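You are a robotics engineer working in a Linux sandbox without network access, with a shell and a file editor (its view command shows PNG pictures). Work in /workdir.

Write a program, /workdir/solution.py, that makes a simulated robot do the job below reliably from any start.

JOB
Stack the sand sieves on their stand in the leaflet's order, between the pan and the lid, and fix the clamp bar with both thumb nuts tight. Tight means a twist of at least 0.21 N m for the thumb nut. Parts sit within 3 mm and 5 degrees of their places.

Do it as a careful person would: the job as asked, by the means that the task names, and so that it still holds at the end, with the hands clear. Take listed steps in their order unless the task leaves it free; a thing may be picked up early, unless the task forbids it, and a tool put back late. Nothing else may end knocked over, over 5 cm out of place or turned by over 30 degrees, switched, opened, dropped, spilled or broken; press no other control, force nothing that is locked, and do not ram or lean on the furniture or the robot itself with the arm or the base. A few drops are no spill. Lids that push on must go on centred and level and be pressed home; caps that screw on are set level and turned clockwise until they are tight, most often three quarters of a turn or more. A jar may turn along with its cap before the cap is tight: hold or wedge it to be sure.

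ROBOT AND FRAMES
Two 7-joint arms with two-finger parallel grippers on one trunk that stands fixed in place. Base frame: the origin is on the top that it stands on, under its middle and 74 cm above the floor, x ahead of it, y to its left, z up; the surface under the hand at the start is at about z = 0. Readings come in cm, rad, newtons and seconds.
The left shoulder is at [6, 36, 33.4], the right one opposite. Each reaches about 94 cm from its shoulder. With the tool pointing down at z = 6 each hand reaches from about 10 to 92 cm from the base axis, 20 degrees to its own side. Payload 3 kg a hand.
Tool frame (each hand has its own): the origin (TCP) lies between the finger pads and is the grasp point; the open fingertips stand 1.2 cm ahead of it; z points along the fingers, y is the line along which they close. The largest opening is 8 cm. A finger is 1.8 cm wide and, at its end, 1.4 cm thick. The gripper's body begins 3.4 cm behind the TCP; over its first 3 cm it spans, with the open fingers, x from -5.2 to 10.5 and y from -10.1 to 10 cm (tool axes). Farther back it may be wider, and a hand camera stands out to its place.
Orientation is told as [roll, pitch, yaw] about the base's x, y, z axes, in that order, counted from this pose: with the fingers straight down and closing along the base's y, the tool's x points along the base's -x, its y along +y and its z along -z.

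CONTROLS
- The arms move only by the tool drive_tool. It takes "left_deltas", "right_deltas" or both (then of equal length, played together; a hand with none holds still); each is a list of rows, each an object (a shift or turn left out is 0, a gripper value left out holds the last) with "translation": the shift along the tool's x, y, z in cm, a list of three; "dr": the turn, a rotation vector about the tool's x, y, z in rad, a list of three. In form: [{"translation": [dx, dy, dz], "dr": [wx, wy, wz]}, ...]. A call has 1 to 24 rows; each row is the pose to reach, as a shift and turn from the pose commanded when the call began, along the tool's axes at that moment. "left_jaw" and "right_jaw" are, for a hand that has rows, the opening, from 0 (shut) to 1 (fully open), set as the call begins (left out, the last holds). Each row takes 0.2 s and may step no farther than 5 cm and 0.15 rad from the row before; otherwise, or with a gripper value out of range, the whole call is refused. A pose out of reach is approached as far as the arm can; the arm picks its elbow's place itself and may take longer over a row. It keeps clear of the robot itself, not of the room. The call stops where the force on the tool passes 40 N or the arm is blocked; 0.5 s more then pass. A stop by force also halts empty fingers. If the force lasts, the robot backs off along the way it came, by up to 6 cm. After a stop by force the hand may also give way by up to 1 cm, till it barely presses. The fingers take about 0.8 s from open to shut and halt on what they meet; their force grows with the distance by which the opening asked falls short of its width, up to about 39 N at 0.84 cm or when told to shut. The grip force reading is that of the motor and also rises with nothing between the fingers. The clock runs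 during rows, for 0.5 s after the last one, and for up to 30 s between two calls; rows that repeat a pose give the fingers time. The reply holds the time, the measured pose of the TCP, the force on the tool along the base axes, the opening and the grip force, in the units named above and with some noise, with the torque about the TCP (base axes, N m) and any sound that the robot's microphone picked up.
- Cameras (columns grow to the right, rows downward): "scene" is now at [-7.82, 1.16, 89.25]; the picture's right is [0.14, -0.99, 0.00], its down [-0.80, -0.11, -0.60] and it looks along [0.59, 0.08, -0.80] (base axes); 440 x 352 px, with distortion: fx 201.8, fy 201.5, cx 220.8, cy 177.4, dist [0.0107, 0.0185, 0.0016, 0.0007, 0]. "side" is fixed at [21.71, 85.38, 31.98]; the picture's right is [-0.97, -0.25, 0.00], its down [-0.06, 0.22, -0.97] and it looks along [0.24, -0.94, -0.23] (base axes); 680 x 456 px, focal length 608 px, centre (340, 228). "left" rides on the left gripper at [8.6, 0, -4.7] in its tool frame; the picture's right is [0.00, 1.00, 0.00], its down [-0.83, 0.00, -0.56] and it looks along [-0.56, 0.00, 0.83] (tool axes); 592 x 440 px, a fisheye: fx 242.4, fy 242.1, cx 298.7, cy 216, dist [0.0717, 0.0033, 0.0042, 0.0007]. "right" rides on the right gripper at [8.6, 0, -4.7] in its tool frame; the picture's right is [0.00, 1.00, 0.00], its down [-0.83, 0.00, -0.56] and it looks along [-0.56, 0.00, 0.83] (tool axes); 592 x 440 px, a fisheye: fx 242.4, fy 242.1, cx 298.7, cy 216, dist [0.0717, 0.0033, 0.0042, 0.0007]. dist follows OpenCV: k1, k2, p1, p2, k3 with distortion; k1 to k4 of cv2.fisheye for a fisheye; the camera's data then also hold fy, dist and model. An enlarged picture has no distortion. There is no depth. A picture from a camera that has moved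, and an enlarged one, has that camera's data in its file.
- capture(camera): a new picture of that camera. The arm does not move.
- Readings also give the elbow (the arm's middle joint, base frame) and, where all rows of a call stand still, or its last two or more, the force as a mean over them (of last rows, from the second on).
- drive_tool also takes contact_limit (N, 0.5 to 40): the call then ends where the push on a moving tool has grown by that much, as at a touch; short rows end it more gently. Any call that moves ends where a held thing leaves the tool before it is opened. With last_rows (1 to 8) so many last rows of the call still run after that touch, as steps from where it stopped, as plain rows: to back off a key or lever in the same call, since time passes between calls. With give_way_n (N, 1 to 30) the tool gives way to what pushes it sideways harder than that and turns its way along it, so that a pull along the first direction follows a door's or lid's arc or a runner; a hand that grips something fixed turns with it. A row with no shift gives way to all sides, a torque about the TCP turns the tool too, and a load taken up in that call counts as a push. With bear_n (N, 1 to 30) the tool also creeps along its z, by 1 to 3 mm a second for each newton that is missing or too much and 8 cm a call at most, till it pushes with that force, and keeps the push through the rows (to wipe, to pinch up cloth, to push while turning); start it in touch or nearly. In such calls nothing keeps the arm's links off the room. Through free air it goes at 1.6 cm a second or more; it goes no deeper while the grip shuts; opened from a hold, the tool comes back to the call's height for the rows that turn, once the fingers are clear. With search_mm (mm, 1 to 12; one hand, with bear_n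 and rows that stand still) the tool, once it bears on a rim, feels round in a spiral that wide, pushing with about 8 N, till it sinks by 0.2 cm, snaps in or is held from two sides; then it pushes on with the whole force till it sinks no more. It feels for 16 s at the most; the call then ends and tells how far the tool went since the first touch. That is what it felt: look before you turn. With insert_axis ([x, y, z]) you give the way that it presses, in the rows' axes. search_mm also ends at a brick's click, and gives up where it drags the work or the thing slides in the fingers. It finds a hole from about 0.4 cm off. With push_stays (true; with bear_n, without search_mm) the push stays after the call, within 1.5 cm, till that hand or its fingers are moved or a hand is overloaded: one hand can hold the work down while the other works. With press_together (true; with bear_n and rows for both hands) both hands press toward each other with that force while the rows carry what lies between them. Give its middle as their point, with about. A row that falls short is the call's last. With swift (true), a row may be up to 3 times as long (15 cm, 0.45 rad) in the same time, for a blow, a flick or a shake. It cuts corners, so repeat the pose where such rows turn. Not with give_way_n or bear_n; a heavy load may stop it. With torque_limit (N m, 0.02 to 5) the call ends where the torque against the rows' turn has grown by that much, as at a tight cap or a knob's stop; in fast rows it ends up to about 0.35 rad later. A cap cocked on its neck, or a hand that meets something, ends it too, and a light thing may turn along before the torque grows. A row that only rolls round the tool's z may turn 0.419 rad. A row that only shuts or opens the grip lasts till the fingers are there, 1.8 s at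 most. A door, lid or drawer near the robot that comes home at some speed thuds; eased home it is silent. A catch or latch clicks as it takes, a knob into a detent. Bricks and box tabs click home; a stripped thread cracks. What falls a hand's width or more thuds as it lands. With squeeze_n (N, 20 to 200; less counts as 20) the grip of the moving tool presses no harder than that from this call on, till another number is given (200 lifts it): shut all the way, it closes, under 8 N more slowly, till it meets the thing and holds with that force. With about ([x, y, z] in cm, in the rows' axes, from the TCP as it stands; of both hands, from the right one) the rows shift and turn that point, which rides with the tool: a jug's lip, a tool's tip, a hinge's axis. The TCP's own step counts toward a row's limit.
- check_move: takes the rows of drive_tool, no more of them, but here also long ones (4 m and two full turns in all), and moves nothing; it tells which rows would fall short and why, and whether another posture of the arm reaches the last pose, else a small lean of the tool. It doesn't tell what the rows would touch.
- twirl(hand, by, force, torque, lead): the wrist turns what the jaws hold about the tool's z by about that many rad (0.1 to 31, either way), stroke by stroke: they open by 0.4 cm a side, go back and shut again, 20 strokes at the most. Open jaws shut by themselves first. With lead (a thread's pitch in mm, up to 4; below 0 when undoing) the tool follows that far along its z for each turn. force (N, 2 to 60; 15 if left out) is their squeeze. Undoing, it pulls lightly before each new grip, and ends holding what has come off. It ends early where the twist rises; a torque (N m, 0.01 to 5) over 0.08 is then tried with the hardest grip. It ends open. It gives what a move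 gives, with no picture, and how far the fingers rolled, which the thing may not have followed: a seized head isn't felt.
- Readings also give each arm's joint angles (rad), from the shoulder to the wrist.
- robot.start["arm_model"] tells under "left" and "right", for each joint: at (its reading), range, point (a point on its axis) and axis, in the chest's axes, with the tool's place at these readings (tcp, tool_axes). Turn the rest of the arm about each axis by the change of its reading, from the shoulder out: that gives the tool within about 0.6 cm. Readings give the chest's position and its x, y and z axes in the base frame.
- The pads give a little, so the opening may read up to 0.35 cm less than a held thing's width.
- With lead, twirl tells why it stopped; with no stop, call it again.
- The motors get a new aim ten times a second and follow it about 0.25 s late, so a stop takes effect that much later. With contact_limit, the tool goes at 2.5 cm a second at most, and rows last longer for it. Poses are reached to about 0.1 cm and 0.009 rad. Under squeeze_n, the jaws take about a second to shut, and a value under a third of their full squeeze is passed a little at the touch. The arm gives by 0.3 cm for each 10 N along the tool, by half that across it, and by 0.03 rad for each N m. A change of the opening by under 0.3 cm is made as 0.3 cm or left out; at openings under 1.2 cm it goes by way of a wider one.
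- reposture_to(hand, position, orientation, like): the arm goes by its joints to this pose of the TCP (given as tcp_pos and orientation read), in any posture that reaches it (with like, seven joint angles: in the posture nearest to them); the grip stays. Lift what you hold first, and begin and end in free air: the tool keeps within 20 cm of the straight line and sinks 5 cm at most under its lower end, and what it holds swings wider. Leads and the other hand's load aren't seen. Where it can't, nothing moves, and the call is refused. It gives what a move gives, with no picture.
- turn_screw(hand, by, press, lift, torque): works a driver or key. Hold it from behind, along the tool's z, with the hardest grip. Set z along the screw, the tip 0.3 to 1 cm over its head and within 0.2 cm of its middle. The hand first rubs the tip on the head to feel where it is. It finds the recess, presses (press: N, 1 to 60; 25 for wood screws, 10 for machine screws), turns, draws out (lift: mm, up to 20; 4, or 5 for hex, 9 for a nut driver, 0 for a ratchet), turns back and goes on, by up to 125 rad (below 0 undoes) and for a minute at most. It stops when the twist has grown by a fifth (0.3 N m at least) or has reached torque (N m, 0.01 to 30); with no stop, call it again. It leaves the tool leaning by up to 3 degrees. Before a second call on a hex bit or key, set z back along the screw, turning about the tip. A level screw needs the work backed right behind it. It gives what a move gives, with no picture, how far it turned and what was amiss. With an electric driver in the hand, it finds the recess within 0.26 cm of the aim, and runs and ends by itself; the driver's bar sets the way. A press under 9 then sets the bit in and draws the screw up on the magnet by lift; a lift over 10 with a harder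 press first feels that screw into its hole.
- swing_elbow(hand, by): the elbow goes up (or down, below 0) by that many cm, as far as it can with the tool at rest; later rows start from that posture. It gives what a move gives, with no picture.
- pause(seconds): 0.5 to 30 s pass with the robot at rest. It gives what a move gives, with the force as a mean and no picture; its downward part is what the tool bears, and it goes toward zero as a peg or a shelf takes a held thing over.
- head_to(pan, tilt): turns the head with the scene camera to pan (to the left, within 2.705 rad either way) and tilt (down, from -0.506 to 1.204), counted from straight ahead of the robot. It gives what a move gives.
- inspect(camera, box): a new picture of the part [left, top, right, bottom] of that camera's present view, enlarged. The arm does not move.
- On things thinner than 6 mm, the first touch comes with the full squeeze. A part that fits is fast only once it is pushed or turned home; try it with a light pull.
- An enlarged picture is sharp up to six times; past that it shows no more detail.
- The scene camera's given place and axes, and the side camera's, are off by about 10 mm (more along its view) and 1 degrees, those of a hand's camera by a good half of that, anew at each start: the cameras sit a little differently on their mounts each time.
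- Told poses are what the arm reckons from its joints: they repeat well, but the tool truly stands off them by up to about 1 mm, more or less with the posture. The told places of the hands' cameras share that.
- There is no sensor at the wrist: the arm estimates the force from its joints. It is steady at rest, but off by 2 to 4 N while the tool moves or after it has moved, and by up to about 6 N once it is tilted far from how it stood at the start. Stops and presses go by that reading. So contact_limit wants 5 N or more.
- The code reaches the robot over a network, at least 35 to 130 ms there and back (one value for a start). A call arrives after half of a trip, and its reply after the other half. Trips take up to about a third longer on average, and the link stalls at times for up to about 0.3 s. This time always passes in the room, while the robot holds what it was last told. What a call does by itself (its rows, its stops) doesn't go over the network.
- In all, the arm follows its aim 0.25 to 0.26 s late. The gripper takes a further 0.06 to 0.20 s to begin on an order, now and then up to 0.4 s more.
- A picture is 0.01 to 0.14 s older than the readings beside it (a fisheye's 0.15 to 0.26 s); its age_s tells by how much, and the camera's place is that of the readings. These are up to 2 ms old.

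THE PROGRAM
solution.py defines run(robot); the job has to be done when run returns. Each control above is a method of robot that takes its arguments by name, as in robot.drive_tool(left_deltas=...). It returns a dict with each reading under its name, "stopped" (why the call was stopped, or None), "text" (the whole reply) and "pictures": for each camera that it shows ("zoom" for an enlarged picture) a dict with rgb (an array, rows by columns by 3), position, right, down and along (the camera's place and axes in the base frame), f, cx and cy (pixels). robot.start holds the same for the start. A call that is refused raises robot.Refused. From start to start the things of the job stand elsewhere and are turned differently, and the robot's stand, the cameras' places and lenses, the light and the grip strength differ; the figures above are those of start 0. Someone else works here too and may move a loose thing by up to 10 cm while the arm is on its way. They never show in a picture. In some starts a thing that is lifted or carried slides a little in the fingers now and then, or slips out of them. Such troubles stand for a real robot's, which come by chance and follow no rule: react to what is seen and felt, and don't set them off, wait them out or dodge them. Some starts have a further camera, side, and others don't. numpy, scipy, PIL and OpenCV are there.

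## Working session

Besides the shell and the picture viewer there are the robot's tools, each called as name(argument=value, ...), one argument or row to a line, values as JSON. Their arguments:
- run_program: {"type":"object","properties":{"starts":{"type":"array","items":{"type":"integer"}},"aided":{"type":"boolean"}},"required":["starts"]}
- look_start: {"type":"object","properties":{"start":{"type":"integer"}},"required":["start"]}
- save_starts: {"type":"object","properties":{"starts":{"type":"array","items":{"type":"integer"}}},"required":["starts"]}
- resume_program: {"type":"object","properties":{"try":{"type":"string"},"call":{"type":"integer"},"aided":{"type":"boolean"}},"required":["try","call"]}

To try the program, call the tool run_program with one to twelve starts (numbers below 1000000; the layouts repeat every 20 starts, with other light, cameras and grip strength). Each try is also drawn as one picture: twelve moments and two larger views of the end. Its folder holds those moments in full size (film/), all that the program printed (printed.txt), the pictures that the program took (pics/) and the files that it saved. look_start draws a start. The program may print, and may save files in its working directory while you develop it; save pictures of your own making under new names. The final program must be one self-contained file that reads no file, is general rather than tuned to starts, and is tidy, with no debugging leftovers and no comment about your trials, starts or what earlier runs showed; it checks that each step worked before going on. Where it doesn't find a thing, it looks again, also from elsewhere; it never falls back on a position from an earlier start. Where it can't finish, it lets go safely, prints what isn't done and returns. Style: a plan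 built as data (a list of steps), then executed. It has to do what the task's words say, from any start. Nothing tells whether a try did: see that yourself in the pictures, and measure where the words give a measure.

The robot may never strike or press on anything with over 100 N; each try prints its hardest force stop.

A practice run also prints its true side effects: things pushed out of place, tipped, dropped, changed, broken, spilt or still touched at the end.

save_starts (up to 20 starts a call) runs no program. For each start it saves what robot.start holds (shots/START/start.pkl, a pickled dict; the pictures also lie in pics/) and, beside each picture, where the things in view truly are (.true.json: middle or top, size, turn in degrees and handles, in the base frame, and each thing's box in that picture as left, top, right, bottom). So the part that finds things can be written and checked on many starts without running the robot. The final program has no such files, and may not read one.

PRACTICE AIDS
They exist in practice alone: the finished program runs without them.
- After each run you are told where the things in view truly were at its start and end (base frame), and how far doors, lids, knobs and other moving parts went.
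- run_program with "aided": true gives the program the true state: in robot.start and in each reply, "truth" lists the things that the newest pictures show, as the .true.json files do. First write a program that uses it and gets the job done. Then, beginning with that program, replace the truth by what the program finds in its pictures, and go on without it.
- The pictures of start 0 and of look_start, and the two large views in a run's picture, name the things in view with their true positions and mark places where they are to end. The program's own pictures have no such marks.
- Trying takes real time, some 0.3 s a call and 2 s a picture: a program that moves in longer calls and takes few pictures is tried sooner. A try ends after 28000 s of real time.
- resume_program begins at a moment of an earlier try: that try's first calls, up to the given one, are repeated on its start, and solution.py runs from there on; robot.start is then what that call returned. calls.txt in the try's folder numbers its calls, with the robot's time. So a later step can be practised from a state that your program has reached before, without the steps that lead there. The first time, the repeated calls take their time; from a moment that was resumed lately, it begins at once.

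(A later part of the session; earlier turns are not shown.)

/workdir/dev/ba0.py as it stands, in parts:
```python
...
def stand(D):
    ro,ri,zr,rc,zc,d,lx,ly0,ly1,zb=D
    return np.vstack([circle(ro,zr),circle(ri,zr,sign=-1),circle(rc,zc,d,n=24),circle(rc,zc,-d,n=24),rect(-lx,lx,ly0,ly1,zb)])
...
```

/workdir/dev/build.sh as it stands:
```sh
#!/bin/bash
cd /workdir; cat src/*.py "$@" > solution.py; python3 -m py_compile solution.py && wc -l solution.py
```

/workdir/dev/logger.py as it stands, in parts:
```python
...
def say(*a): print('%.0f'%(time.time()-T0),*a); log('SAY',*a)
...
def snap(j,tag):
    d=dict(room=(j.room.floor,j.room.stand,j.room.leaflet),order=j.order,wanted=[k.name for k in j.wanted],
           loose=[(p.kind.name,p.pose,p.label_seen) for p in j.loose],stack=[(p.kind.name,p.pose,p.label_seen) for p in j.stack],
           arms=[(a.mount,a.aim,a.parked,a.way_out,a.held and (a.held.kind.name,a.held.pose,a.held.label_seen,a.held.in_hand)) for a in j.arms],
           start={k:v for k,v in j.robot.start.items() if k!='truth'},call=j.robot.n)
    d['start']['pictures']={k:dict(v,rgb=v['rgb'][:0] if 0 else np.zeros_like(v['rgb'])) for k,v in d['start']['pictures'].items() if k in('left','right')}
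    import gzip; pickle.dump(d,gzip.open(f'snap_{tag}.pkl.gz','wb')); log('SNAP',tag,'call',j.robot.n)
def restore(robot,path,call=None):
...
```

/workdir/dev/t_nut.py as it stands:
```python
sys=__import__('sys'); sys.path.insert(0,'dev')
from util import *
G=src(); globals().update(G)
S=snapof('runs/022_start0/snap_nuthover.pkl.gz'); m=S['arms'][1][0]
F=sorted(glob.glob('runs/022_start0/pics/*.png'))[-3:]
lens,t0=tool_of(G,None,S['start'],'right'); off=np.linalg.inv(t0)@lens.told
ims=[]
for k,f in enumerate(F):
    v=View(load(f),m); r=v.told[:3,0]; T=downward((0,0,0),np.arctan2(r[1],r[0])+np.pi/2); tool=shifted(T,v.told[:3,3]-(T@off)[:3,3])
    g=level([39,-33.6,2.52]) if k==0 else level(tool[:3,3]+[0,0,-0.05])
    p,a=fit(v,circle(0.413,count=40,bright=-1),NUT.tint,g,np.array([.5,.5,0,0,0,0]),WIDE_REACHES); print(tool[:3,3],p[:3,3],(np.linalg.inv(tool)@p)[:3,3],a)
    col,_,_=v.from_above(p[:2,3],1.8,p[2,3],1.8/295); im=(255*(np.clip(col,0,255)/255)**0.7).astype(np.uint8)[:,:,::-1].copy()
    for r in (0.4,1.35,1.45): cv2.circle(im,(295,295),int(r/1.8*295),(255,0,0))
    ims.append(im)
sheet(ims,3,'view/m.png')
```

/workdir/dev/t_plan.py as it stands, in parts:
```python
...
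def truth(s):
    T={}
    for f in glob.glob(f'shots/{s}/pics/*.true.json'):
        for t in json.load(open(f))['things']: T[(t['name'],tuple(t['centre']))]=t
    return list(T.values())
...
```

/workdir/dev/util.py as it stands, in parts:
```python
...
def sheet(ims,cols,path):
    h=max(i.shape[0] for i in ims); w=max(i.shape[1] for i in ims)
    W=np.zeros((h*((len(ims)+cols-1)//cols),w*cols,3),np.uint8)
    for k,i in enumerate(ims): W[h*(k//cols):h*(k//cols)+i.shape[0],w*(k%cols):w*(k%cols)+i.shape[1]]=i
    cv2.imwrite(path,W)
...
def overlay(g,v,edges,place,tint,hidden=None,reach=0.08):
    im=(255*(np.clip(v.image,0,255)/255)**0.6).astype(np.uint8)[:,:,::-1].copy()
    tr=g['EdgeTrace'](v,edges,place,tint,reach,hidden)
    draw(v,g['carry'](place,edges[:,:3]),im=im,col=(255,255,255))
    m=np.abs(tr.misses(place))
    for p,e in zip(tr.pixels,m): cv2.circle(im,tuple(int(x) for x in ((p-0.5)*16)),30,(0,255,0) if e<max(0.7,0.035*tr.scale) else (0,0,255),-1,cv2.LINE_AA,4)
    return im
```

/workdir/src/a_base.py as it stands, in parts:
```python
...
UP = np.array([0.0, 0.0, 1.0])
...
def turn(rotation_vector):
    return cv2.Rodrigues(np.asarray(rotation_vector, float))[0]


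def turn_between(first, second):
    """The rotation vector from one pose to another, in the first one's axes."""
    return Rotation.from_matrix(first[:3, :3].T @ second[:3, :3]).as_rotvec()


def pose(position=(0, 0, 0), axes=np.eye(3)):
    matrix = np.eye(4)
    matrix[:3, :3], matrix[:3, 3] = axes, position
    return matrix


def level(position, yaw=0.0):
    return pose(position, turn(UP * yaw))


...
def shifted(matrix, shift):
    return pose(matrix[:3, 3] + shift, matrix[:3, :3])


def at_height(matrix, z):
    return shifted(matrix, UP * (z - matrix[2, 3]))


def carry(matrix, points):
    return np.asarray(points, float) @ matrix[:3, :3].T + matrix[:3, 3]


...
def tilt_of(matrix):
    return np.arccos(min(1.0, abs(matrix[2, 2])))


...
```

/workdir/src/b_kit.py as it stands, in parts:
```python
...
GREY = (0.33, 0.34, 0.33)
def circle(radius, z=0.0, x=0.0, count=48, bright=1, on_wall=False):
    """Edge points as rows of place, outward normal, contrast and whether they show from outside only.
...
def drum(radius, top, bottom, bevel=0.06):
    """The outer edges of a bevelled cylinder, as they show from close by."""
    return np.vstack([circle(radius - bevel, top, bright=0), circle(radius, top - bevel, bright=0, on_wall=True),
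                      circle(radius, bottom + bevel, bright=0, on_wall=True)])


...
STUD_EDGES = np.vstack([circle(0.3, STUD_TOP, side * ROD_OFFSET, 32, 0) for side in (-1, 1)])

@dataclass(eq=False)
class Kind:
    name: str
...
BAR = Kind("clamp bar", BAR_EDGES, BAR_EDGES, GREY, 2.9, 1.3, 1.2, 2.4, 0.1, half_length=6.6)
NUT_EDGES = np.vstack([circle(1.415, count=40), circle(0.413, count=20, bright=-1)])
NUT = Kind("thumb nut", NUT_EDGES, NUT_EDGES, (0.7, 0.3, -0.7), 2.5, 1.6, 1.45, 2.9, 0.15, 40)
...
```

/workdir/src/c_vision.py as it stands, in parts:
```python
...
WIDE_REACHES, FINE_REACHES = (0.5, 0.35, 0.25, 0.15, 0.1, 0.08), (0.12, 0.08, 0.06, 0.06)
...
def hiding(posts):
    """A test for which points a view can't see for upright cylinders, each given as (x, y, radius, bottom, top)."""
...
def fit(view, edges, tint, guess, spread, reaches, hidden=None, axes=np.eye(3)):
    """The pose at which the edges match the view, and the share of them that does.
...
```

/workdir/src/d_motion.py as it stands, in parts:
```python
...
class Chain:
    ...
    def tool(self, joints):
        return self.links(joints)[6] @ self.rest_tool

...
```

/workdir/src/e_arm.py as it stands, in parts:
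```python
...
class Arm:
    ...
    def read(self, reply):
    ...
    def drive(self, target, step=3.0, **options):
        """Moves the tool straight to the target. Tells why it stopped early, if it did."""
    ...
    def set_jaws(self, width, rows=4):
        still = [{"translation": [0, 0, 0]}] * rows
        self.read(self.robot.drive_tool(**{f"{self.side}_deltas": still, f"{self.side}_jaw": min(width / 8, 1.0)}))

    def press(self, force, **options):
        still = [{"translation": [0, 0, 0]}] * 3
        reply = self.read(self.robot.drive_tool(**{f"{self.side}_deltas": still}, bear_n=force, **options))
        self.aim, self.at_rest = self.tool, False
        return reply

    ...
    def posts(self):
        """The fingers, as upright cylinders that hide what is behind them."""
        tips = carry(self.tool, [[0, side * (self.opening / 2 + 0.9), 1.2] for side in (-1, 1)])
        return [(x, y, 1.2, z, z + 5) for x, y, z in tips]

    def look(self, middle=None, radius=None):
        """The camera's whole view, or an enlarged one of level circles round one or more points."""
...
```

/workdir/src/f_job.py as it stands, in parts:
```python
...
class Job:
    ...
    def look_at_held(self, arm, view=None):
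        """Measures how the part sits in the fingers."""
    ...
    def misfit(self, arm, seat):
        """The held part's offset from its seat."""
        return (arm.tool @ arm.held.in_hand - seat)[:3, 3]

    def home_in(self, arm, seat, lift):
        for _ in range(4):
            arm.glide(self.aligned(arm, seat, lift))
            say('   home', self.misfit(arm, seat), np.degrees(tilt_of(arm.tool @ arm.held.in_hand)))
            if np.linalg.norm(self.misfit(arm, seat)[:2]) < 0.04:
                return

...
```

View /workdir/view/m.png

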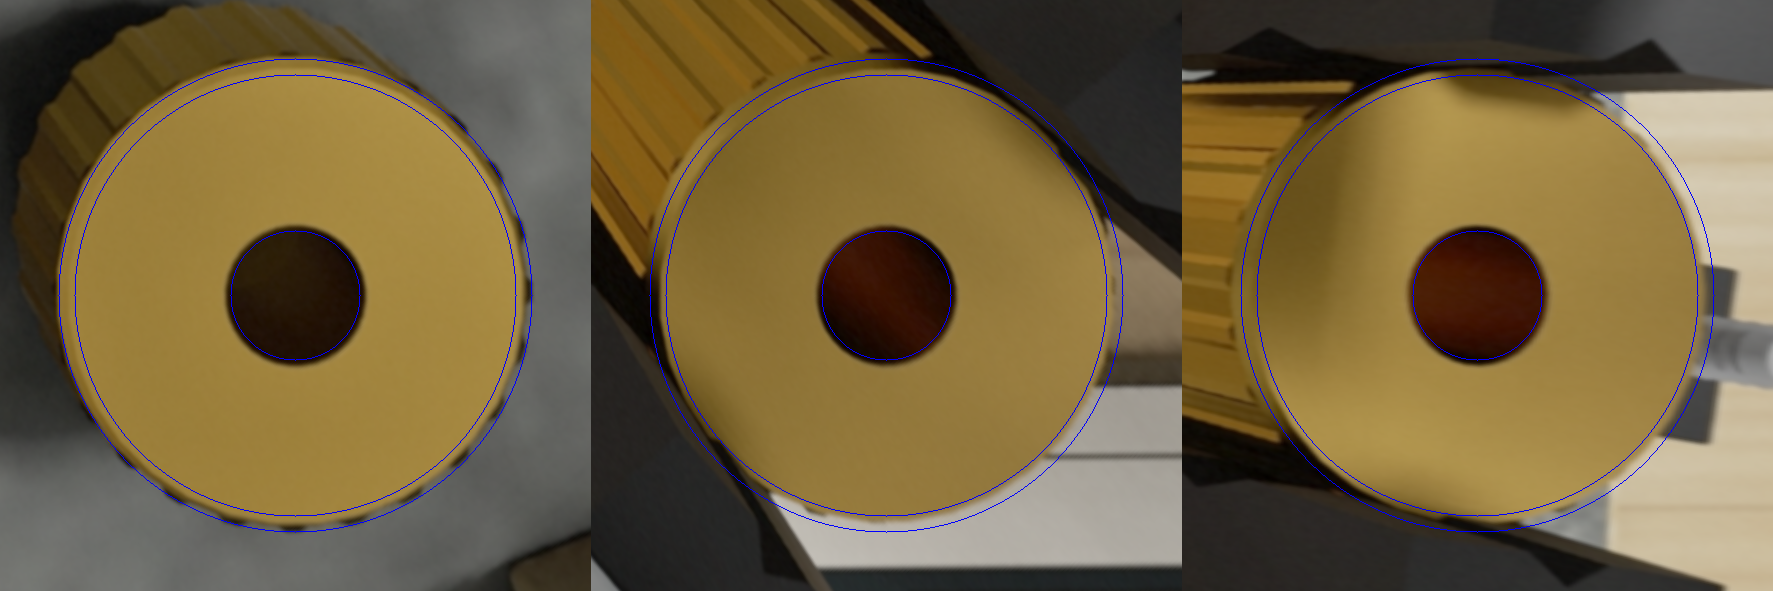

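```bash
cd /workdir && python3 - <<'E'
s=open('dev/t_nut.py').read()
s=s[:s.index("    p,a=fit(")]+'''    w=2.75 if k else 4.7
    tips=carry(tool,[[0,s*(w/2+0.9),1.2] for s in(-1,1)]); posts=[(x,y,0.95,z,z+5) for x,y,z in tips]
    for R,b,h,bot in ((1.40,0.05,0.42,-1.1),(1.41,0.05,0.42,-1.1),(1.40,0.05,0.42,-1.2),(1.40,0.05,0.42,-1.0),(1.40,0.06,0.42,-1.15)):
        E=np.vstack([drum(R,0,bot,b),circle(h,bright=-1)])
        p,a=fit(v,E,NUT.tint,g,np.array([.5,.5,.5,.003,.1,0]),(0.25,0.12,0.08,0.06,0.06),hiding(posts),tool[:3,:3]); ih=np.linalg.inv(tool)@p; print(k,R,b,bot,p[:3,3],ih[:3,3],np.degrees(ih[:2,2]),'%.2f'%a)
        if bot==-1.1 and R==1.4: ims.append(overlay(G,v,E,p,NUT.tint,hiding(posts),0.06))
sheet(ims,3,'view/m.png')
'''
open('dev/t_nut.py','w').write(s)
E
python3 dev/t_nut.py
```

```text
0 1.4 0.05 -1.1 [ 38.76 -33.77   2.82] [ 0.23 -0.2   7.64] [ 0.66 -0.  ] 0.95
0 1.41 0.05 -1.1 [ 38.8  -33.73   2.74] [ 0.18 -0.2   7.72] [0.61 0.  ] 0.95
0 1.4 0.05 -1.2 [ 38.75 -33.77   2.83] [ 0.24 -0.2   7.63] [0.55 0.01] 0.90
0 1.4 0.05 -1.0 [ 38.74 -33.79   2.86] [ 0.26 -0.2   7.6 ] [0.07 0.02] 0.99
0 1.4 0.06 -1.15 [ 38.75 -33.77   2.83] [ 0.24 -0.2   7.63] [ 1.08 -0.  ] 0.93
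1 1.4 0.05 -1.1 [ 38.75 -33.65  10.51] [ 0.07  0.07 -0.02] [0.34 0.  ] 0.84
1 1.41 0.05 -1.1 [ 38.77 -33.64  10.5 ] [ 0.05  0.07 -0.01] [0.12 0.02] 0.85
1 1.4 0.05 -1.2 [ 38.72 -33.68  10.54] [ 0.12  0.07 -0.05] [ 0.04 -0.  ] 0.88
1 1.4 0.05 -1.0 [ 38.71 -33.69  10.55] [ 0.13  0.07 -0.06] [-0.05  0.04] 0.95
1 1.4 0.06 -1.15 [ 38.85 -33.57  10.43] [-0.06  0.08  0.06] [1.14 0.01] 0.77
2 1.4 0.05 -1.1 [33.75 -4.56 23.99] [ 0.03  0.05 -0.01] [0.65 0.14] 0.84
2 1.41 0.05 -1.1 [33.74 -4.55 23.98] [ 0.02  0.06 -0.  ] [0.37 0.12] 0.87
2 1.4 0.05 -1.2 [33.75 -4.54 23.97] [0.01 0.05 0.01] [0.78 0.13] 0.84
2 1.4 0.05 -1.0 [33.73 -4.64 24.04] [ 0.11  0.05 -0.06] [0.18 0.1 ] 0.93
2 1.4 0.06 -1.15 [33.75 -4.54 23.98] [0.01 0.06 0.  ] [0.85 0.1 ] 0.80
```

View /workdir/view/m.png

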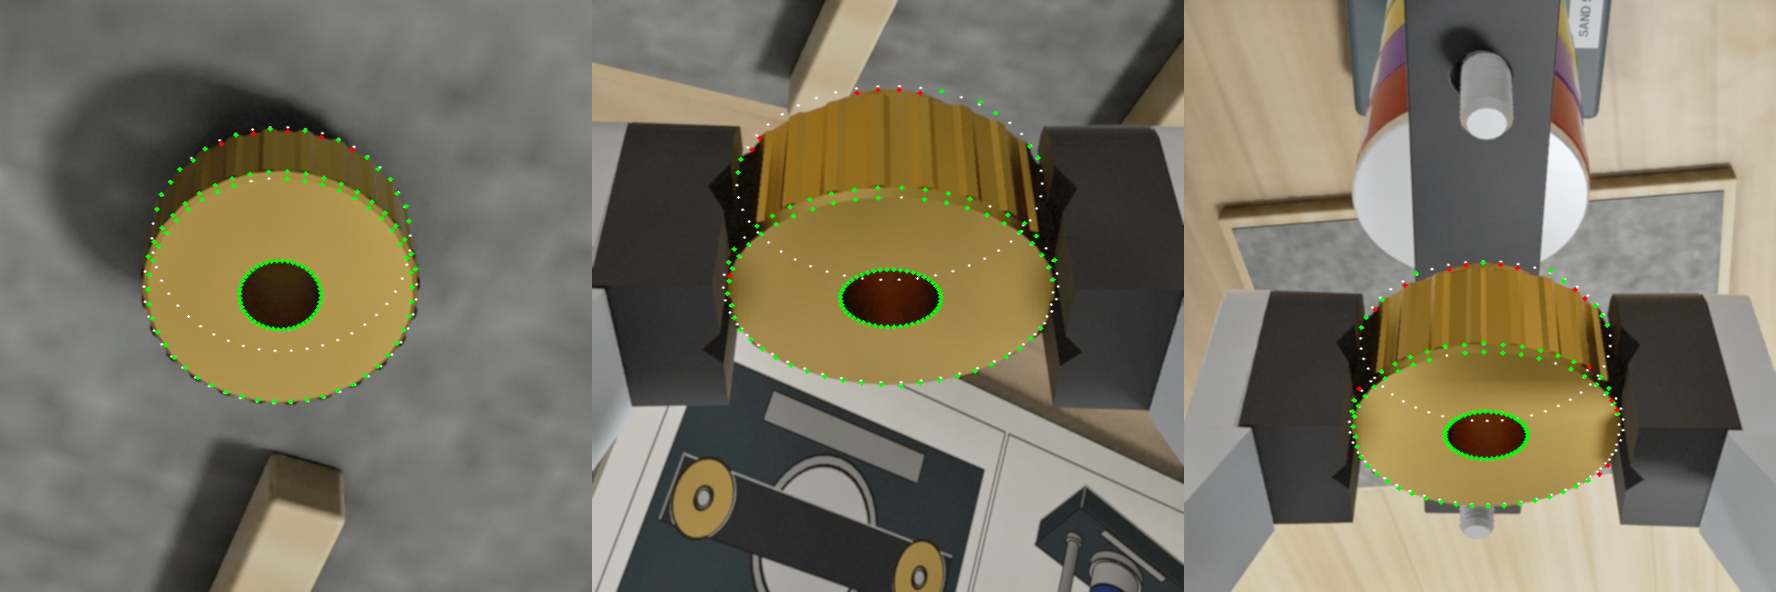

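```bash
cd /workdir && python3 - <<'E'
p='src/b_kit.py'; s=open(p).read()
old=s[s.index('NUT_EDGES ='):s.index('@dataclass(eq=False)\nclass Part')]
new='''NUT = Kind("thumb nut", np.vstack([circle(1.41, count=40), circle(0.42, count=20, bright=-1)]),
           np.vstack([drum(1.41, 0, -1.0, 0.05), circle(0.42, bright=-1)]), (0.7, 0.3, -0.7), 2.5, 1.6, 1.45, 2.85, 0.0, 40)


'''
s=s.replace(old,new); open(p,'w').write(s)
E
cat > dev/x3.py <<'E'
def tw(arm,**k):
    r=arm.read(arm.robot.twirl(hand=arm.side,**k)); arm.aim=arm.tool; arm.at_rest=False
    say('twirl',k,[l for l in r['text'].split('\n') if not l.startswith(('left_','right_','chest','head'))],arm.tool[:3,3],arm.force,arm.opening,arm.joints[6])
def seen(j,arm,z):
    g=at_height(j.room.stand@pose([6,0,0]),z); v=arm.look(g[:3,3],2.2)
    p,a=max((fit(v,NUT.fine_edges,NUT.tint,shifted(g,dz*UP),np.array([.1,.1,.5,.02,.02,0]),(0.25,*FINE_REACHES),hiding(arm.posts())) for dz in (-.4,-.2,0,.2,.4)),key=lambda m:m[1])
    say('nut',p[:3,3],(np.linalg.inv(arm.tool)@p)[:3,3],np.degrees(tilt_of(p)),a)
def run(robot):
    j=restore(robot,'/workdir/runs/022_start0/snap_nuthover.pkl.gz'); arm=j.right
    arm.held.in_hand[:3,3]=0
    seat=j.room.stand@pose([6,0,20.8])
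    v=arm.look([seat[:3,3]-1.6*UP,arm.tool[:3,3]],2)
    j.look_at_held(arm,v); say(arm.held.in_hand[:3,3],np.degrees(tilt_of(arm.held.pose)))
    p,a=fit(v,STUD_EDGES[32:],GREY,shifted(j.room.stand,0.07*UP),np.array([.3,.3,0,0,0,0]),(0.25,0.15,0.1,0.06,0.05)); say((p-j.room.stand)[:3,3],a)
    j.room.stand=at_height(p,0); seat=j.room.stand@pose([6,0,20.8]); say('stud',seat[:3,3])
    j.home_in(arm,seat,0.5)
    arm.drive(shifted(arm.aim,-1.5*UP),step=0.2,contact_limit=6); say('touch',j.misfit(arm,seat),arm.force,arm.joints[6])
    snap(j,'nuttouch')
    tw(arm,by=6.28,lead=1.25,torque=0.25); seen(j,arm,arm.tool[2,3])
    tw(arm,by=25,lead=1.25,torque=0.25); seen(j,arm,arm.tool[2,3])
    snap(j,'nutmid')
E
dev/build.sh dev/logger.py dev/x3.py
```

```text
1225 solution.py
```

resume_program(
  try="runs/022_start0",
  call=348,
)

```text
start 0: the program ran to its end; ended at 519 s after 12 calls; force stops 0; side effects: none; picture: runs/023_start0/film.png
truly, at the start (base frame, cm): sieve stand middle [34.8, 1.3, 9.6], turned -100.0 degrees; sieve pan middle [27.3, -26.3, 2.1], turned -69.0 degrees; blue sieve middle [45.4, 20.8, 2.2], turned -17.0 degrees; green sieve middle [31.1, 34.3, 2.2], turned -92.0 degrees; yellow sieve middle [43.5, 35.7, 2.2], turned -150.0 degrees; purple sieve middle [30.5, 20.3, 2.2], turned -92.0 degrees; red sieve middle [37.8, 27.0, 2.2], turned -92.0 degrees; sieve lid middle [31.6, -37.5, 2.3], turned -69.0 degrees; clamp bar middle [42.6, -26.9, 2.3], turned -69.0 degrees; thumb nut middle [34.7, -25.1, 1.7], turned -69.0 degrees; thumb nut middle [39.0, -33.6, 1.7], turned -152.0 degrees; sieve leaflet middle [62.6, -6.5, 13.3], turned -90.0 degrees; clamp board middle [35.1, -29.8, 1.0], turned -69.0 degrees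; sieve board middle [37.8, 27.0, 0.5], turned -92.0 degrees
truly, at the end (base frame, cm): sieve stand middle [34.8, 1.3, 9.6], turned -100.0 degrees; sieve pan middle [34.9, 1.3, 3.3], turned 103.0 degrees; blue sieve middle [34.9, 1.3, 5.2], turned -101.0 degrees; green sieve middle [34.9, 1.3, 7.2], turned 35.0 degrees; yellow sieve middle [34.9, 1.3, 9.1], turned -99.0 degrees; purple sieve middle [34.9, 1.2, 11.1], turned 80.0 degrees; red sieve middle [35.0, 1.3, 13.1], turned -101.0 degrees; sieve lid middle [35.0, 1.3, 15.2], turned -177.0 degrees; clamp bar middle [34.9, 1.3, 17.3], turned 81.0 degrees; thumb nut middle [34.7, -25.1, 1.7], turned -69.0 degrees; thumb nut middle [34.6, -11.1, 0.8], turned -106.0 degrees; sieve leaflet middle [62.6, -6.5, 13.3], turned -90.0 degrees; clamp board middle [35.1, -29.8, 1.0], turned -69.0 degrees; sieve board middle [37.8, 27.0, 0.5], turned -92.0 degrees
35 [ 0.04  0.05 -0.04] 0.3808960828545471
35 [-0.07 -0.17  0.07] 1.0
35 stud [33.68 -4.73 20.8 ]
39    home [0.   0.05 0.52] 0.4326678458061246
40    home [ 0.   -0.03  0.5 ] 0.3244440724435223
44 touch [ 0.    0.01 -0.03] [-1.5 -1.5  2.7] -0.623
81 twirl {'by': 6.28, 'lead': 1.25, 'torque': 0.25} ['time: 514.8', 'heard: thud', 'fingers rolled: 2.443', 'strokes: 2', 'stopped: the grip shut on nothing'] [33.67 -4.63 20.44] [ 0.9 -2.4 -0.3] 0.04 -1.304
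84 nut [33.71 -4.68 19.87] [ 0.07 -0.    0.57] 0.557576663213863 0.3819444444444445
86 twirl {'by': 25, 'lead': 1.25, 'torque': 0.25} ['time: 518.1', 'fingers rolled: 0.0', 'strokes: 0', 'stopped: the jaws are shut, and hold nothing'] [33.67 -4.63 20.44] [ 1.  -2.3 -0.3] 0.04 -1.304
88 nut [33.61 -4.73 19.87] [0.06 0.1  0.57] 0.5416199694285958 0.31250000000000006
```

```bash
cd /workdir && grep -E 'SNAP|drive_tool' runs/023_start0/log.txt | cut -c1-420
cat > dev/x4.py <<'E'
def tw(arm,**k):
    r=arm.read(arm.robot.twirl(hand=arm.side,**k)); arm.aim=arm.tool; arm.at_rest=False
    say('twirl',k,[l for l in r['text'].split('\n') if not l.startswith(('left_','right_','chest','head'))],arm.tool[:3,3],arm.force,arm.opening,arm.joints[6])
def seen(j,arm,z):
    g=at_height(j.room.stand@pose([6,0,0]),z); v=arm.look(g[:3,3],2.2)
    p,a=max((fit(v,NUT.fine_edges,NUT.tint,shifted(g,dz*UP),np.array([.1,.1,.5,.02,.02,0]),(0.25,*FINE_REACHES),hiding(arm.posts())) for dz in (-.4,-.2,0,.2,.4)),key=lambda m:m[1])
    say('nut',p[:3,3],(np.linalg.inv(arm.tool)@p)[:3,3],np.degrees(tilt_of(p)),a)
def roll(arm,by,**k):
    n=int(np.ceil(abs(by)/0.3)); r=arm.read(arm.robot.drive_tool(**{arm.side+'_deltas':[{'dr':[0,0,by*(i+1)/n]} for i in range(n)]},**k)); arm.aim=arm.tool; arm.at_rest=False
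    say('roll',by,arm.tool[:3,3],arm.force,r[arm.side+'_ft_torque'],arm.joints[6],[l for l in r['text'].split('\n') if not l.startswith(('left_','right_','chest','head','time'))])
E
cat > dev/x3.py <<'E'
def run(robot):
    j=restore(robot,'/workdir/runs/023_start0/snap_nuttouch.pkl.gz'); arm=j.right
    seat=j.room.stand@pose([6,0,20.8])
    r=arm.press(6); say('press',j.misfit(arm,seat),arm.force,r['text'].split('\n')[-2:])
    roll(arm,-1.5,bear_n=6)
    for k in range(4): roll(arm,1.2,bear_n=6)
    j.look_at_held(arm); say(arm.held.in_hand[:3,3],arm.held.pose[:3,3])
    snap(j,'rolled')
    arm.drive(shifted(arm.aim,0.5*UP),step=0.1,contact_limit=6); say('pull',j.misfit(arm,seat),arm.force)
E
dev/build.sh dev/logger.py dev/x4.py dev/x3.py
```

```text
39 352 drive_tool {'right_deltas': ([0.11, 0.03, 2.71], [-0.007, -0.001, 0.0], 1), 'contact_limit': 10} -> t490.8 p[33.74, -4.65, 21.28] o[0.009, -0.003, 1.407] q[ 0.55 -0.2   0.31  2.63  0.11  0.71 -0.64] F[-0.1, -0.2, 0.3] T[0.01, -0.01, 0.07] w2.75 ["right joints allow a turn about the tool's z of: [3.316, -3.142]"]
40 353 drive_tool {'right_deltas': ([0.05, -0.01, 0.02], [0.006, 0.004, 0.0], 1), 'contact_limit': 10} -> t491.6 p[33.74, -4.73, 21.26] o[-0.003, 0.002, 1.407] q[ 0.54 -0.21  0.31  2.63  0.09  0.7  -0.63] F[0.3, -1.0, -0.4] T[0.12, 0.11, -0.08] w2.75 ["right joints allow a turn about the tool's z of: [3.316, -3.142]"]
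44 354 drive_tool {'right_deltas': ([-0.0, -0.0, 1.5], [0.0, 0.0, 0.0], 8), 'contact_limit': 6} -> t493.1 p[33.74, -4.69, 20.73] o[-0.003, 0.003, 1.407] q[ 0.54 -0.19  0.31  2.64  0.09  0.69 -0.62] F[-1.5, -1.5, 2.7] T[0.17, -0.26, -0.04] w2.75 ["right joints allow a turn about the tool's z of: [2.793, -3.142]", "stopped in row 5 (right hand): the force on the tool changed by as much as was asked; the commanded pose 
44 SNAP nuttouch call 354
88 SNAP nutmid call 360
1223 solution.py
```

resume_program(
  try="runs/023_start0",
  call=354,
)

```text
start 0: the program crashed; ended at 495 s after 2 calls; force stops 0; side effects: sv nut1 is still touched; picture: runs/024_start0/film.png
truly, at the start (base frame, cm): sieve stand middle [34.8, 1.3, 9.6], turned -100.0 degrees; sieve pan middle [27.3, -26.3, 2.1], turned -69.0 degrees; blue sieve middle [45.4, 20.8, 2.2], turned -17.0 degrees; green sieve middle [31.1, 34.3, 2.2], turned -92.0 degrees; yellow sieve middle [43.5, 35.7, 2.2], turned -150.0 degrees; purple sieve middle [30.5, 20.3, 2.2], turned -92.0 degrees; red sieve middle [37.8, 27.0, 2.2], turned -92.0 degrees; sieve lid middle [31.6, -37.5, 2.3], turned -69.0 degrees; clamp bar middle [42.6, -26.9, 2.3], turned -69.0 degrees; thumb nut middle [34.7, -25.1, 1.7], turned -69.0 degrees; thumb nut middle [39.0, -33.6, 1.7], turned -152.0 degrees; sieve leaflet middle [62.6, -6.5, 13.3], turned -90.0 degrees; clamp board middle [35.1, -29.8, 1.0], turned -69.0 degrees; sieve board middle [37.8, 27.0, 0.5], turned -92.0 degrees
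truly, at the end (base frame, cm): sieve stand middle [34.8, 1.3, 9.6], turned -100.0 degrees; sieve pan middle [34.8, 1.3, 3.3], turned 103.0 degrees; blue sieve middle [34.9, 1.3, 5.2], turned -101.0 degrees; green sieve middle [34.9, 1.3, 7.2], turned 35.0 degrees; yellow sieve middle [34.9, 1.3, 9.1], turned -99.0 degrees; purple sieve middle [34.9, 1.2, 11.1], turned 80.0 degrees; red sieve middle [35.0, 1.3, 13.1], turned -101.0 degrees; sieve lid middle [35.0, 1.3, 15.2], turned -177.0 degrees; clamp bar middle [34.9, 1.3, 17.3], turned 80.0 degrees; thumb nut middle [34.7, -25.1, 1.7], turned -69.0 degrees; thumb nut middle [33.8, -4.5, 19.9], turned -112.0 degrees; sieve leaflet middle [62.6, -6.5, 13.3], turned -90.0 degrees; clamp board middle [35.1, -29.8, 1.0], turned -69.0 degrees; sieve board middle [37.8, 27.0, 0.5], turned -92.0 degrees
19 press [ 0.01 -0.   -0.05] [-2.2 -2.3  5. ] ['chest axes: [[1.0, 0.0, 0.0], [0.0, 1.0, 0.0], [0.0, 0.0, 1.0]]', 'head pan, tilt: [0.141, 0.932]']
Traceback (most recent call last):
  File "solution.py", line 1219, in run
    roll(arm,-1.5,bear_n=6)
    ~~~~^^^^^^^^^^^^^^^^^^^
  File "solution.py", line 1213, in roll
    n=int(np.ceil(abs(by)/0.3)); r=arm.read(arm.robot.drive_tool(**{arm.side+'_deltas':[{'dr':[0,0,by*(i+1)/n]} for i in range(n)]},**k)); arm.aim=arm.tool; arm.at_rest=False
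                                            ~~~~~~~~~~~~~~~~~~~~^^^^^^^^^^^^^^^^^^^^^^^^^^^^^^^^^^^^^^^^^^^^^^^^^^^^^^^^^^^^^^^^^^^^^^^^
  File "solution.py", line 1173, in call
    short={a:(np.round(v[-1]['translation'],2).tolist(),np.round(v[-1].get('dr',[0]),3).tolist(),len(v)) if a.endswith('deltas') else np.round(v,2).tolist() if isinstance(v,(list,float)) else v for a,v in k.items()}
                       ~~~~~^^^^^^^^^^^^^^^
KeyError: 'translation'
```

```bash
cd /workdir && sed -i "s/np.round(v\[-1\]\['translation'\],2)/np.round(v[-1].get('translation',[0]),2)/" dev/logger.py && dev/build.sh dev/logger.py dev/x4.py dev/x3.py
```

```text
1223 solution.py
```

resume_program(
  try="runs/023_start0",
  call=354,
)

```text
start 0: the program ran to its end; ended at 506 s after 10 calls; force stops 0; side effects: sv nut1 is still touched; picture: runs/025_start0/film.png
truly, at the start (base frame, cm): sieve stand middle [34.8, 1.3, 9.6], turned -100.0 degrees; sieve pan middle [27.3, -26.3, 2.1], turned -69.0 degrees; blue sieve middle [45.4, 20.8, 2.2], turned -17.0 degrees; green sieve middle [31.1, 34.3, 2.2], turned -92.0 degrees; yellow sieve middle [43.5, 35.7, 2.2], turned -150.0 degrees; purple sieve middle [30.5, 20.3, 2.2], turned -92.0 degrees; red sieve middle [37.8, 27.0, 2.2], turned -92.0 degrees; sieve lid middle [31.6, -37.5, 2.3], turned -69.0 degrees; clamp bar middle [42.6, -26.9, 2.3], turned -69.0 degrees; thumb nut middle [34.7, -25.1, 1.7], turned -69.0 degrees; thumb nut middle [39.0, -33.6, 1.7], turned -152.0 degrees; sieve leaflet middle [62.6, -6.5, 13.3], turned -90.0 degrees; clamp board middle [35.1, -29.8, 1.0], turned -69.0 degrees; sieve board middle [37.8, 27.0, 0.5], turned -92.0 degrees
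truly, at the end (base frame, cm): sieve stand middle [34.9, 0.8, 9.6], turned -97.0 degrees; sieve pan middle [35.0, 0.7, 3.3], turned 105.0 degrees; blue sieve middle [35.0, 0.8, 5.2], turned -99.0 degrees; green sieve middle [35.0, 0.8, 7.2], turned 38.0 degrees; yellow sieve middle [35.0, 0.7, 9.2], turned -97.0 degrees; purple sieve middle [35.0, 0.7, 11.2], turned 82.0 degrees; red sieve middle [35.1, 0.8, 13.2], turned -99.0 degrees; sieve lid middle [35.1, 0.8, 15.2], turned -175.0 degrees; clamp bar middle [35.0, 0.8, 17.4], turned 83.0 degrees; thumb nut middle [34.7, -25.1, 1.7], turned -69.0 degrees; thumb nut middle [34.1, -5.1, 19.4], turned 4.0 degrees; sieve leaflet middle [62.6, -6.5, 13.3], turned -90.0 degrees; clamp board middle [35.1, -29.8, 1.0], turned -69.0 degrees; sieve board middle [37.8, 27.0, 0.5], turned -92.0 degrees
14 press [ 0.01 -0.   -0.05] [-2.2 -2.3  5. ] ['chest axes: [[1.0, 0.0, 0.0], [0.0, 1.0, 0.0], [0.0, 0.0, 1.0]]', 'head pan, tilt: [0.141, 0.932]']
22 roll -1.5 [33.82 -4.59 20.33] [2.3 0.9 5.9] [0.07, 0.18, -0.23] -2.098 ["right joints allow a turn about the tool's z of: [4.887, -1.571]"]
27 roll 1.2 [33.81 -4.6  20.31] [1.2 1.8 4.9] [-0.19, 0.02, -0.09] -0.927 ["right joints allow a turn about the tool's z of: [3.665, -2.793]"]
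35 roll 1.2 [33.79 -4.6  20.28] [1.9 1.1 5.1] [-0.02, -0.01, -0.08] 0.25 ["right joints allow a turn about the tool's z of: [2.443, -4.014]"]
41 roll 1.2 [33.77 -4.61 20.25] [2.2 2.4 2.2] [-0.02, -0.01, -0.19] 1.421 ["right joints allow a turn about the tool's z of: [0.698, -5.236]"]
48 roll 1.2 [34.21 -5.03 20.24] [  2.4 -18.2  33. ] [-0.12, 0.2, -0.05] 2.086 ["right joints allow a turn about the tool's z of: [0.0, -6.283]"]
56 [ 0.15  0.04 -0.07] [34.3  -4.9  20.31]
65 pull [ 0.53 -0.15 -0.47] [ 6.3 -8.8 12.2]
```

```bash
cd /workdir && cat > dev/x3.py <<'E'
def run(robot):
    j=restore(robot,'/workdir/runs/023_start0/snap_nuttouch.pkl.gz'); arm=j.right
    say(arm.chain.low,arm.chain.high)
    seat=j.room.stand@pose([6,0,20.8])
    r=arm.press(8,search_mm=3); say('search',j.misfit(arm,seat),arm.tool[:3,3],arm.force,r['text'].split('\n')[-2:])
    roll(arm,2.0,bear_n=6)
    snap(j,'rolled')
    a=arm.aim; arm.drive(shifted(arm.aim,0.6*UP),step=0.15,contact_limit=10); say('pull',j.misfit(arm,seat),arm.force); arm.drive(a)
    tw(arm,by=25,lead=1.25,torque=0.25); seen(j,arm,arm.tool[2,3]); snap(j,'t1')
    tw(arm,by=25,lead=1.25,torque=0.25); seen(j,arm,arm.tool[2,3]); snap(j,'t2')
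    tw(arm,by=25,lead=1.25,torque=0.25); seen(j,arm,arm.tool[2,3]); snap(j,'t3')
E
dev/build.sh dev/logger.py dev/x4.py dev/x3.py
```

```text
1225 solution.py
```

resume_program(
  try="runs/023_start0",
  call=354,
)

```text
start 0: the program ran to its end; ended at 666 s after 14 calls; force stops 0; side effects: none; picture: runs/026_start0/film.png
truly, at the start (base frame, cm): sieve stand middle [34.8, 1.3, 9.6], turned -100.0 degrees; sieve pan middle [27.3, -26.3, 2.1], turned -69.0 degrees; blue sieve middle [45.4, 20.8, 2.2], turned -17.0 degrees; green sieve middle [31.1, 34.3, 2.2], turned -92.0 degrees; yellow sieve middle [43.5, 35.7, 2.2], turned -150.0 degrees; purple sieve middle [30.5, 20.3, 2.2], turned -92.0 degrees; red sieve middle [37.8, 27.0, 2.2], turned -92.0 degrees; sieve lid middle [31.6, -37.5, 2.3], turned -69.0 degrees; clamp bar middle [42.6, -26.9, 2.3], turned -69.0 degrees; thumb nut middle [34.7, -25.1, 1.7], turned -69.0 degrees; thumb nut middle [39.0, -33.6, 1.7], turned -152.0 degrees; sieve leaflet middle [62.6, -6.5, 13.3], turned -90.0 degrees; clamp board middle [35.1, -29.8, 1.0], turned -69.0 degrees; sieve board middle [37.8, 27.0, 0.5], turned -92.0 degrees
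truly, at the end (base frame, cm): sieve stand middle [34.4, 1.1, 9.6], turned -97.0 degrees; sieve pan middle [34.4, 1.0, 3.3], turned 106.0 degrees; blue sieve middle [34.5, 1.1, 5.2], turned -99.0 degrees; green sieve middle [34.5, 1.0, 7.2], turned 38.0 degrees; yellow sieve middle [34.5, 1.0, 9.1], turned -96.0 degrees; purple sieve middle [34.5, 1.0, 11.1], turned 82.0 degrees; red sieve middle [34.6, 1.0, 13.1], turned -98.0 degrees; sieve lid middle [34.6, 1.1, 15.2], turned -174.0 degrees; clamp bar middle [34.5, 1.1, 17.3], turned 83.0 degrees; thumb nut middle [34.7, -25.1, 1.7], turned -69.0 degrees; thumb nut middle [33.7, -4.9, 18.8], turned -130.0 degrees; sieve leaflet middle [62.6, -6.5, 13.3], turned -90.0 degrees; clamp board middle [35.1, -29.8, 1.0], turned -69.0 degrees; sieve board middle [37.8, 27.0, 0.5], turned -92.0 degrees
5 [-2.86 -1.73 -2.86  0.1  -2.86 -0.58 -3.65] [2.86 1.73 2.86 3.04 2.86 3.12 2.08]
22 search [-0.09 -0.19 -0.41] [33.65 -4.89 20.35] [-0.4 -0.1 -1.5] ['head pan, tilt: [0.141, 0.932]', 'stopped in row 3 (right hand): it sank and bears again, or is held from two sides; the commanded pose is now the measured one']
32 roll 2.0 [33.57 -4.58 20.32] [-7.3  7.5  6.2] [-0.12, -0.05, -0.23] 1.312 ["right joints allow a turn about the tool's z of: [1.396, -5.061]"]
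39 pull [-0.16  0.08 -0.44] [-4.6  3.  -1.4]
189 twirl {'by': 25, 'lead': 1.25, 'torque': 0.25} ['time: 566.3', 'fingers rolled: 16.755', 'strokes: 6'] [33.69 -4.78 20.05] [-0.3 -1.5 -0.4] 4.15 2.063
192 nut [33.73 -4.54 20.01] [0.24 0.03 0.04] 0.22434124530280095 1.0
321 twirl {'by': 25, 'lead': 1.25, 'torque': 0.25} ['time: 629.6', 'fingers rolled: 15.708', 'strokes: 6'] [33.68 -4.87 19.63] [-0.3 -0.3 -0.3] 4.15 2.066
325 nut [33.73 -4.54 19.72] [ 0.34  0.02 -0.09] 0.1763765221473271 0.9855072463768116
397 twirl {'by': 25, 'lead': 1.25, 'torque': 0.25} ['time: 664.9', 'fingers rolled: 3.211', 'strokes: 4', 'stopped: the twist at the wrist rose to the torque asked for'] [33.66 -4.8  19.58] [-1.5 -1.9  0. ] 4.15 -0.576
402 nut [33.54 -5.07 19.62] [ 0.29  0.03 -0.03] 0.09041628979484724 0.9855072463768116
```

```bash
cd /workdir && grep -E 'SNAP' runs/026_start0/log.txt; grep twirl runs/026_start0/log.txt | grep -v SAY | cut -c1-330
python3 - <<'E'
s=open('dev/x4.py').read()
s=s.replace("g=at_height(j.room.stand@pose([6,0,0]),z); v=","g=level([*arm.tool[:2,3],z]); v=").replace("np.array([.1,.1,.5,.02,.02,0]),(0.25,","np.array([.3,.3,.5,.02,.02,0]),(0.4,0.25,").replace("np.degrees(tilt_of(p)),a)\n","np.degrees(tilt_of(p)),a); return p\n")
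s+='''def centre(j,arm):
    p=seen(j,arm,arm.tool[2,3])
    for _ in range(3):
        e=(p-arm.tool)[:3,3]
        if np.linalg.norm(e[:2])<0.04: break
        arm.drive(shifted(arm.aim,e))
    return p
def yaws(j):
    t=j.robot.truth; t=t['things'] if isinstance(t,dict) else t
    return [(x['name'][-5:],x['centre'],x['yaw']) for x in t if x['name'] in('sieve stand','thumb nut') and x['centre'][2]>5]
'''
open('dev/x4.py','w').write(s)
E
cat > dev/x3.py <<'E'
def run(robot):
    j=restore(robot,'/workdir/runs/026_start0/snap_t2.pkl.gz'); arm=j.right; arm.held=None
    arm.drive(arm.aim@pose(axes=turn([0,0,-2.4]))); arm.drive(arm.aim@pose(axes=turn([0,0,-2.4])))
    centre(j,arm); arm.look(); say([x for x in j.robot.truth['things'] if 'nut' in x['name']][-1] if isinstance(j.robot.truth,dict) else [x for x in j.robot.truth if 'nut' in x['name']])
    arm.set_jaws(0,5)
    for k in range(24):
        step=0.4 if k<5 else 0.1
        a=arm.aim@pose(axes=turn([0,0,step]))
        r=arm.read(arm.robot.drive_tool(right_deltas=[{'dr':[0,0,step]}]*3)); arm.aim=a
        y=''
        if k%3==2: arm.robot.capture(camera='scene'); y=yaws(j)
        say(k,'%.3f'%arm.joints[6],'lag %.3f'%turn_between(arm.tool,a)[2],r['right_ft_torque'],arm.force,y)
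E
dev/build.sh dev/logger.py dev/x4.py dev/x3.py
```

```text
32 SNAP rolled call 357
192 SNAP t1 call 362
325 SNAP t2 call 365
402 SNAP t3 call 368
189 360 twirl {'hand': 'right', 'by': 25, 'lead': 1.25, 'torque': 0.25} -> t566.3 p[33.69, -4.78, 20.05] o[0.0, 0.012, -1.646] q[-0.29 -0.41  1.19  2.62  0.58  0.76  2.06] F[-0.3, -1.5, -0.4] T[0.2, 0.02, -0.1] w4.15 ['fingers rolled: 16.755', 'strokes: 6']
321 363 twirl {'hand': 'right', 'by': 25, 'lead': 1.25, 'torque': 0.25} -> t629.6 p[33.68, -4.87, 19.63] o[-0.002, 0.011, -1.654] q[-0.32 -0.41  1.21  2.63  0.59  0.75  2.07] F[-0.3, -0.3, -0.3] T[0.06, 0.01, -0.05] w4.15 ['fingers rolled: 15.708', 'strokes: 6']
397 366 twirl {'hand': 'right', 'by': 25, 'lead': 1.25, 'torque': 0.25} -> t664.9 p[33.66, -4.8, 19.58] o[0.0, -0.011, 1.27] q[ 0.23 -0.2   0.64  2.65  0.21  0.65 -0.58] F[-1.5, -1.9, 0.0] T[0.22, -0.14, -0.17] w4.15 ['fingers rolled: 3.211', 'strokes: 4', 'stopped: the twist at the wrist rose to the torque asked for']
1236 solution.py
```

resume_program(
  try="runs/026_start0",
  call=365,
  aided=true,
)

```text
start 0: the program ran to its end; ended at 676 s after 43 calls; force stops 0; side effects: sv nut1 is still touched; picture: runs/027_start0/film.png
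truly, at the start (base frame, cm): sieve stand middle [34.8, 1.3, 9.6], turned -100.0 degrees; sieve pan middle [27.3, -26.3, 2.1], turned -69.0 degrees; blue sieve middle [45.4, 20.8, 2.2], turned -17.0 degrees; green sieve middle [31.1, 34.3, 2.2], turned -92.0 degrees; yellow sieve middle [43.5, 35.7, 2.2], turned -150.0 degrees; purple sieve middle [30.5, 20.3, 2.2], turned -92.0 degrees; red sieve middle [37.8, 27.0, 2.2], turned -92.0 degrees; sieve lid middle [31.6, -37.5, 2.3], turned -69.0 degrees; clamp bar middle [42.6, -26.9, 2.3], turned -69.0 degrees; thumb nut middle [34.7, -25.1, 1.7], turned -69.0 degrees; thumb nut middle [39.0, -33.6, 1.7], turned -152.0 degrees; sieve leaflet middle [62.6, -6.5, 13.3], turned -90.0 degrees; clamp board middle [35.1, -29.8, 1.0], turned -69.0 degrees; sieve board middle [37.8, 27.0, 0.5], turned -92.0 degrees
truly, at the end (base frame, cm): sieve stand middle [34.6, 1.0, 9.6], turned -95.0 degrees; sieve pan middle [34.7, 1.0, 3.3], turned 107.0 degrees; blue sieve middle [34.7, 1.0, 5.2], turned -97.0 degrees; green sieve middle [34.7, 1.0, 7.2], turned 40.0 degrees; yellow sieve middle [34.7, 0.9, 9.1], turned -95.0 degrees; purple sieve middle [34.7, 0.9, 11.1], turned 84.0 degrees; red sieve middle [34.8, 1.0, 13.1], turned -97.0 degrees; sieve lid middle [34.8, 1.0, 15.2], turned -172.0 degrees; clamp bar middle [34.7, 1.0, 17.3], turned 85.0 degrees; thumb nut middle [34.7, -25.1, 1.7], turned -69.0 degrees; thumb nut middle [34.1, -5.0, 18.8], turned -140.0 degrees; sieve leaflet middle [62.6, -6.5, 13.3], turned -90.0 degrees; clamp board middle [35.1, -29.8, 1.0], turned -69.0 degrees; sieve board middle [37.8, 27.0, 0.5], turned -92.0 degrees
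314 nut [33.9  -4.87 19.67] [ 0.26 -0.03 -0.02] 0.19497652932526494 0.9347826086956522
319 [{'name': 'thumb nut', 'centre': [34.7, -25.1, 1.7], 'size': [2.9, 2.9, 1.6], 'yaw': -69.0, 'tilt': 0, 'foot_top_z': [0.9, 2.5]}, {'name': 'thumb nut', 'centre': [33.7, -4.9, 18.8], 'size': [2.9, 2.9, 1.6], 'yaw': 62.0, 'tilt': 0, 'foot_top_z': [18.0, 19.6]}]
327 0 -2.014 lag -0.004 [0.07, -0.1, -0.07] [-0.7 -3.4  1.1] 
331 1 -1.642 lag -0.004 [0.19, -0.29, -0.2] [-5.1 -7.5  2.2] 
336 2 -1.251 lag -0.003 [-0.08, 0.01, -0.16] [-2.3 -9.4  3.1] [('stand', [34.4, 1.1, 9.6], -97.0), ('b nut', [33.7, -4.8, 18.8], -1.0)]
340 3 -0.866 lag -0.003 [0.0, -0.1, -0.23] [ -6.  -11.2   2.7] 
345 4 -0.482 lag 0.001 [0.05, -0.08, -0.1] [ -8.1 -11.3   6. ] 
350 5 -0.380 lag -0.002 [-0.15, -0.28, -0.03] [ -6.8 -12.2   5.8] [('stand', [34.5, 1.0, 9.6], -96.0), ('b nut', [34.0, -4.9, 18.8], -53.0)]
355 6 -0.281 lag -0.005 [-0.18, -0.25, -0.14] [ -5.6 -10.8   2.4] 
359 7 -0.185 lag -0.005 [-0.04, 0.0, -0.21] [ -5.2 -10.3   2.8] 
364 8 -0.086 lag -0.006 [-0.12, -0.16, -0.11] [-5.7 -8.9  2.7] [('stand', [34.5, 1.0, 9.6], -95.0), ('b nut', [34.0, -4.9, 18.8], -70.0)]
368 9 0.009 lag -0.005 [-0.16, -0.27, -0.22] [-6.  -9.9  2.6] 
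372 10 0.101 lag -0.001 [0.11, -0.36, -0.11] [ -6.1 -11.7   2.5] 
377 11 0.201 lag -0.004 [-0.05, -0.32, -0.17] [-5.3 -9.6  5.4] [('stand', [34.6, 1.0, 9.6], -95.0), ('b nut', [34.1, -5.0, 18.8], -87.0)]
381 12 0.298 lag -0.006 [0.1, -0.28, -0.12] [-6.2 -6.9  2.5] 
385 13 0.379 lag -0.005 [-0.11, -0.22, -0.09] [-6.2 -7.4  3.1] 
391 14 0.473 lag -0.005 [-0.09, -0.34, 0.01] [-6.8 -2.9  2.5] [('stand', [34.6, 1.0, 9.6], -95.0), ('b nut', [34.1, -5.0, 18.8], -104.0)]
395 15 0.564 lag -0.001 [-0.08, -0.09, -0.04] [-5.5 -4.1  2.7] 
399 16 0.654 lag 0.004 [0.18, -0.16, -0.06] [-5.5 -5.7  1.9] 
405 17 0.745 lag 0.004 [-0.07, -0.18, -0.03] [-5.2 -4.2  1.9] [('stand', [34.6, 1.0, 9.6], -95.0), ('b nut', [34.1, -5.0, 18.8], -121.0)]
409 18 0.834 lag 0.006 [0.06, -0.07, 0.06] [-6.7 -3.9  4.5] 
413 19 0.927 lag 0.012 [0.11, 0.16, 0.33] [-5.6 -3.1 -1.1] 
419 20 1.016 lag 0.014 [0.12, -0.09, 0.45] [-3.9  0.2 -0.4] [('stand', [34.6, 1.0, 9.6], -95.0), ('b nut', [34.1, -5.0, 18.8], -136.0)]
423 21 1.112 lag 0.015 [-0.18, -0.09, 0.38] [-3.1  0.3 -0.4] 
427 22 1.199 lag 0.008 [0.04, -0.06, 0.28] [-0.2 -1.4 -1.8] 
432 23 1.278 lag 0.005 [-0.06, 0.07, 0.31] [ 1.2  0.2 -1.1] [('stand', [34.6, 1.0, 9.6], -95.0), ('b nut', [34.1, -5.0, 18.8], -140.0)]
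```

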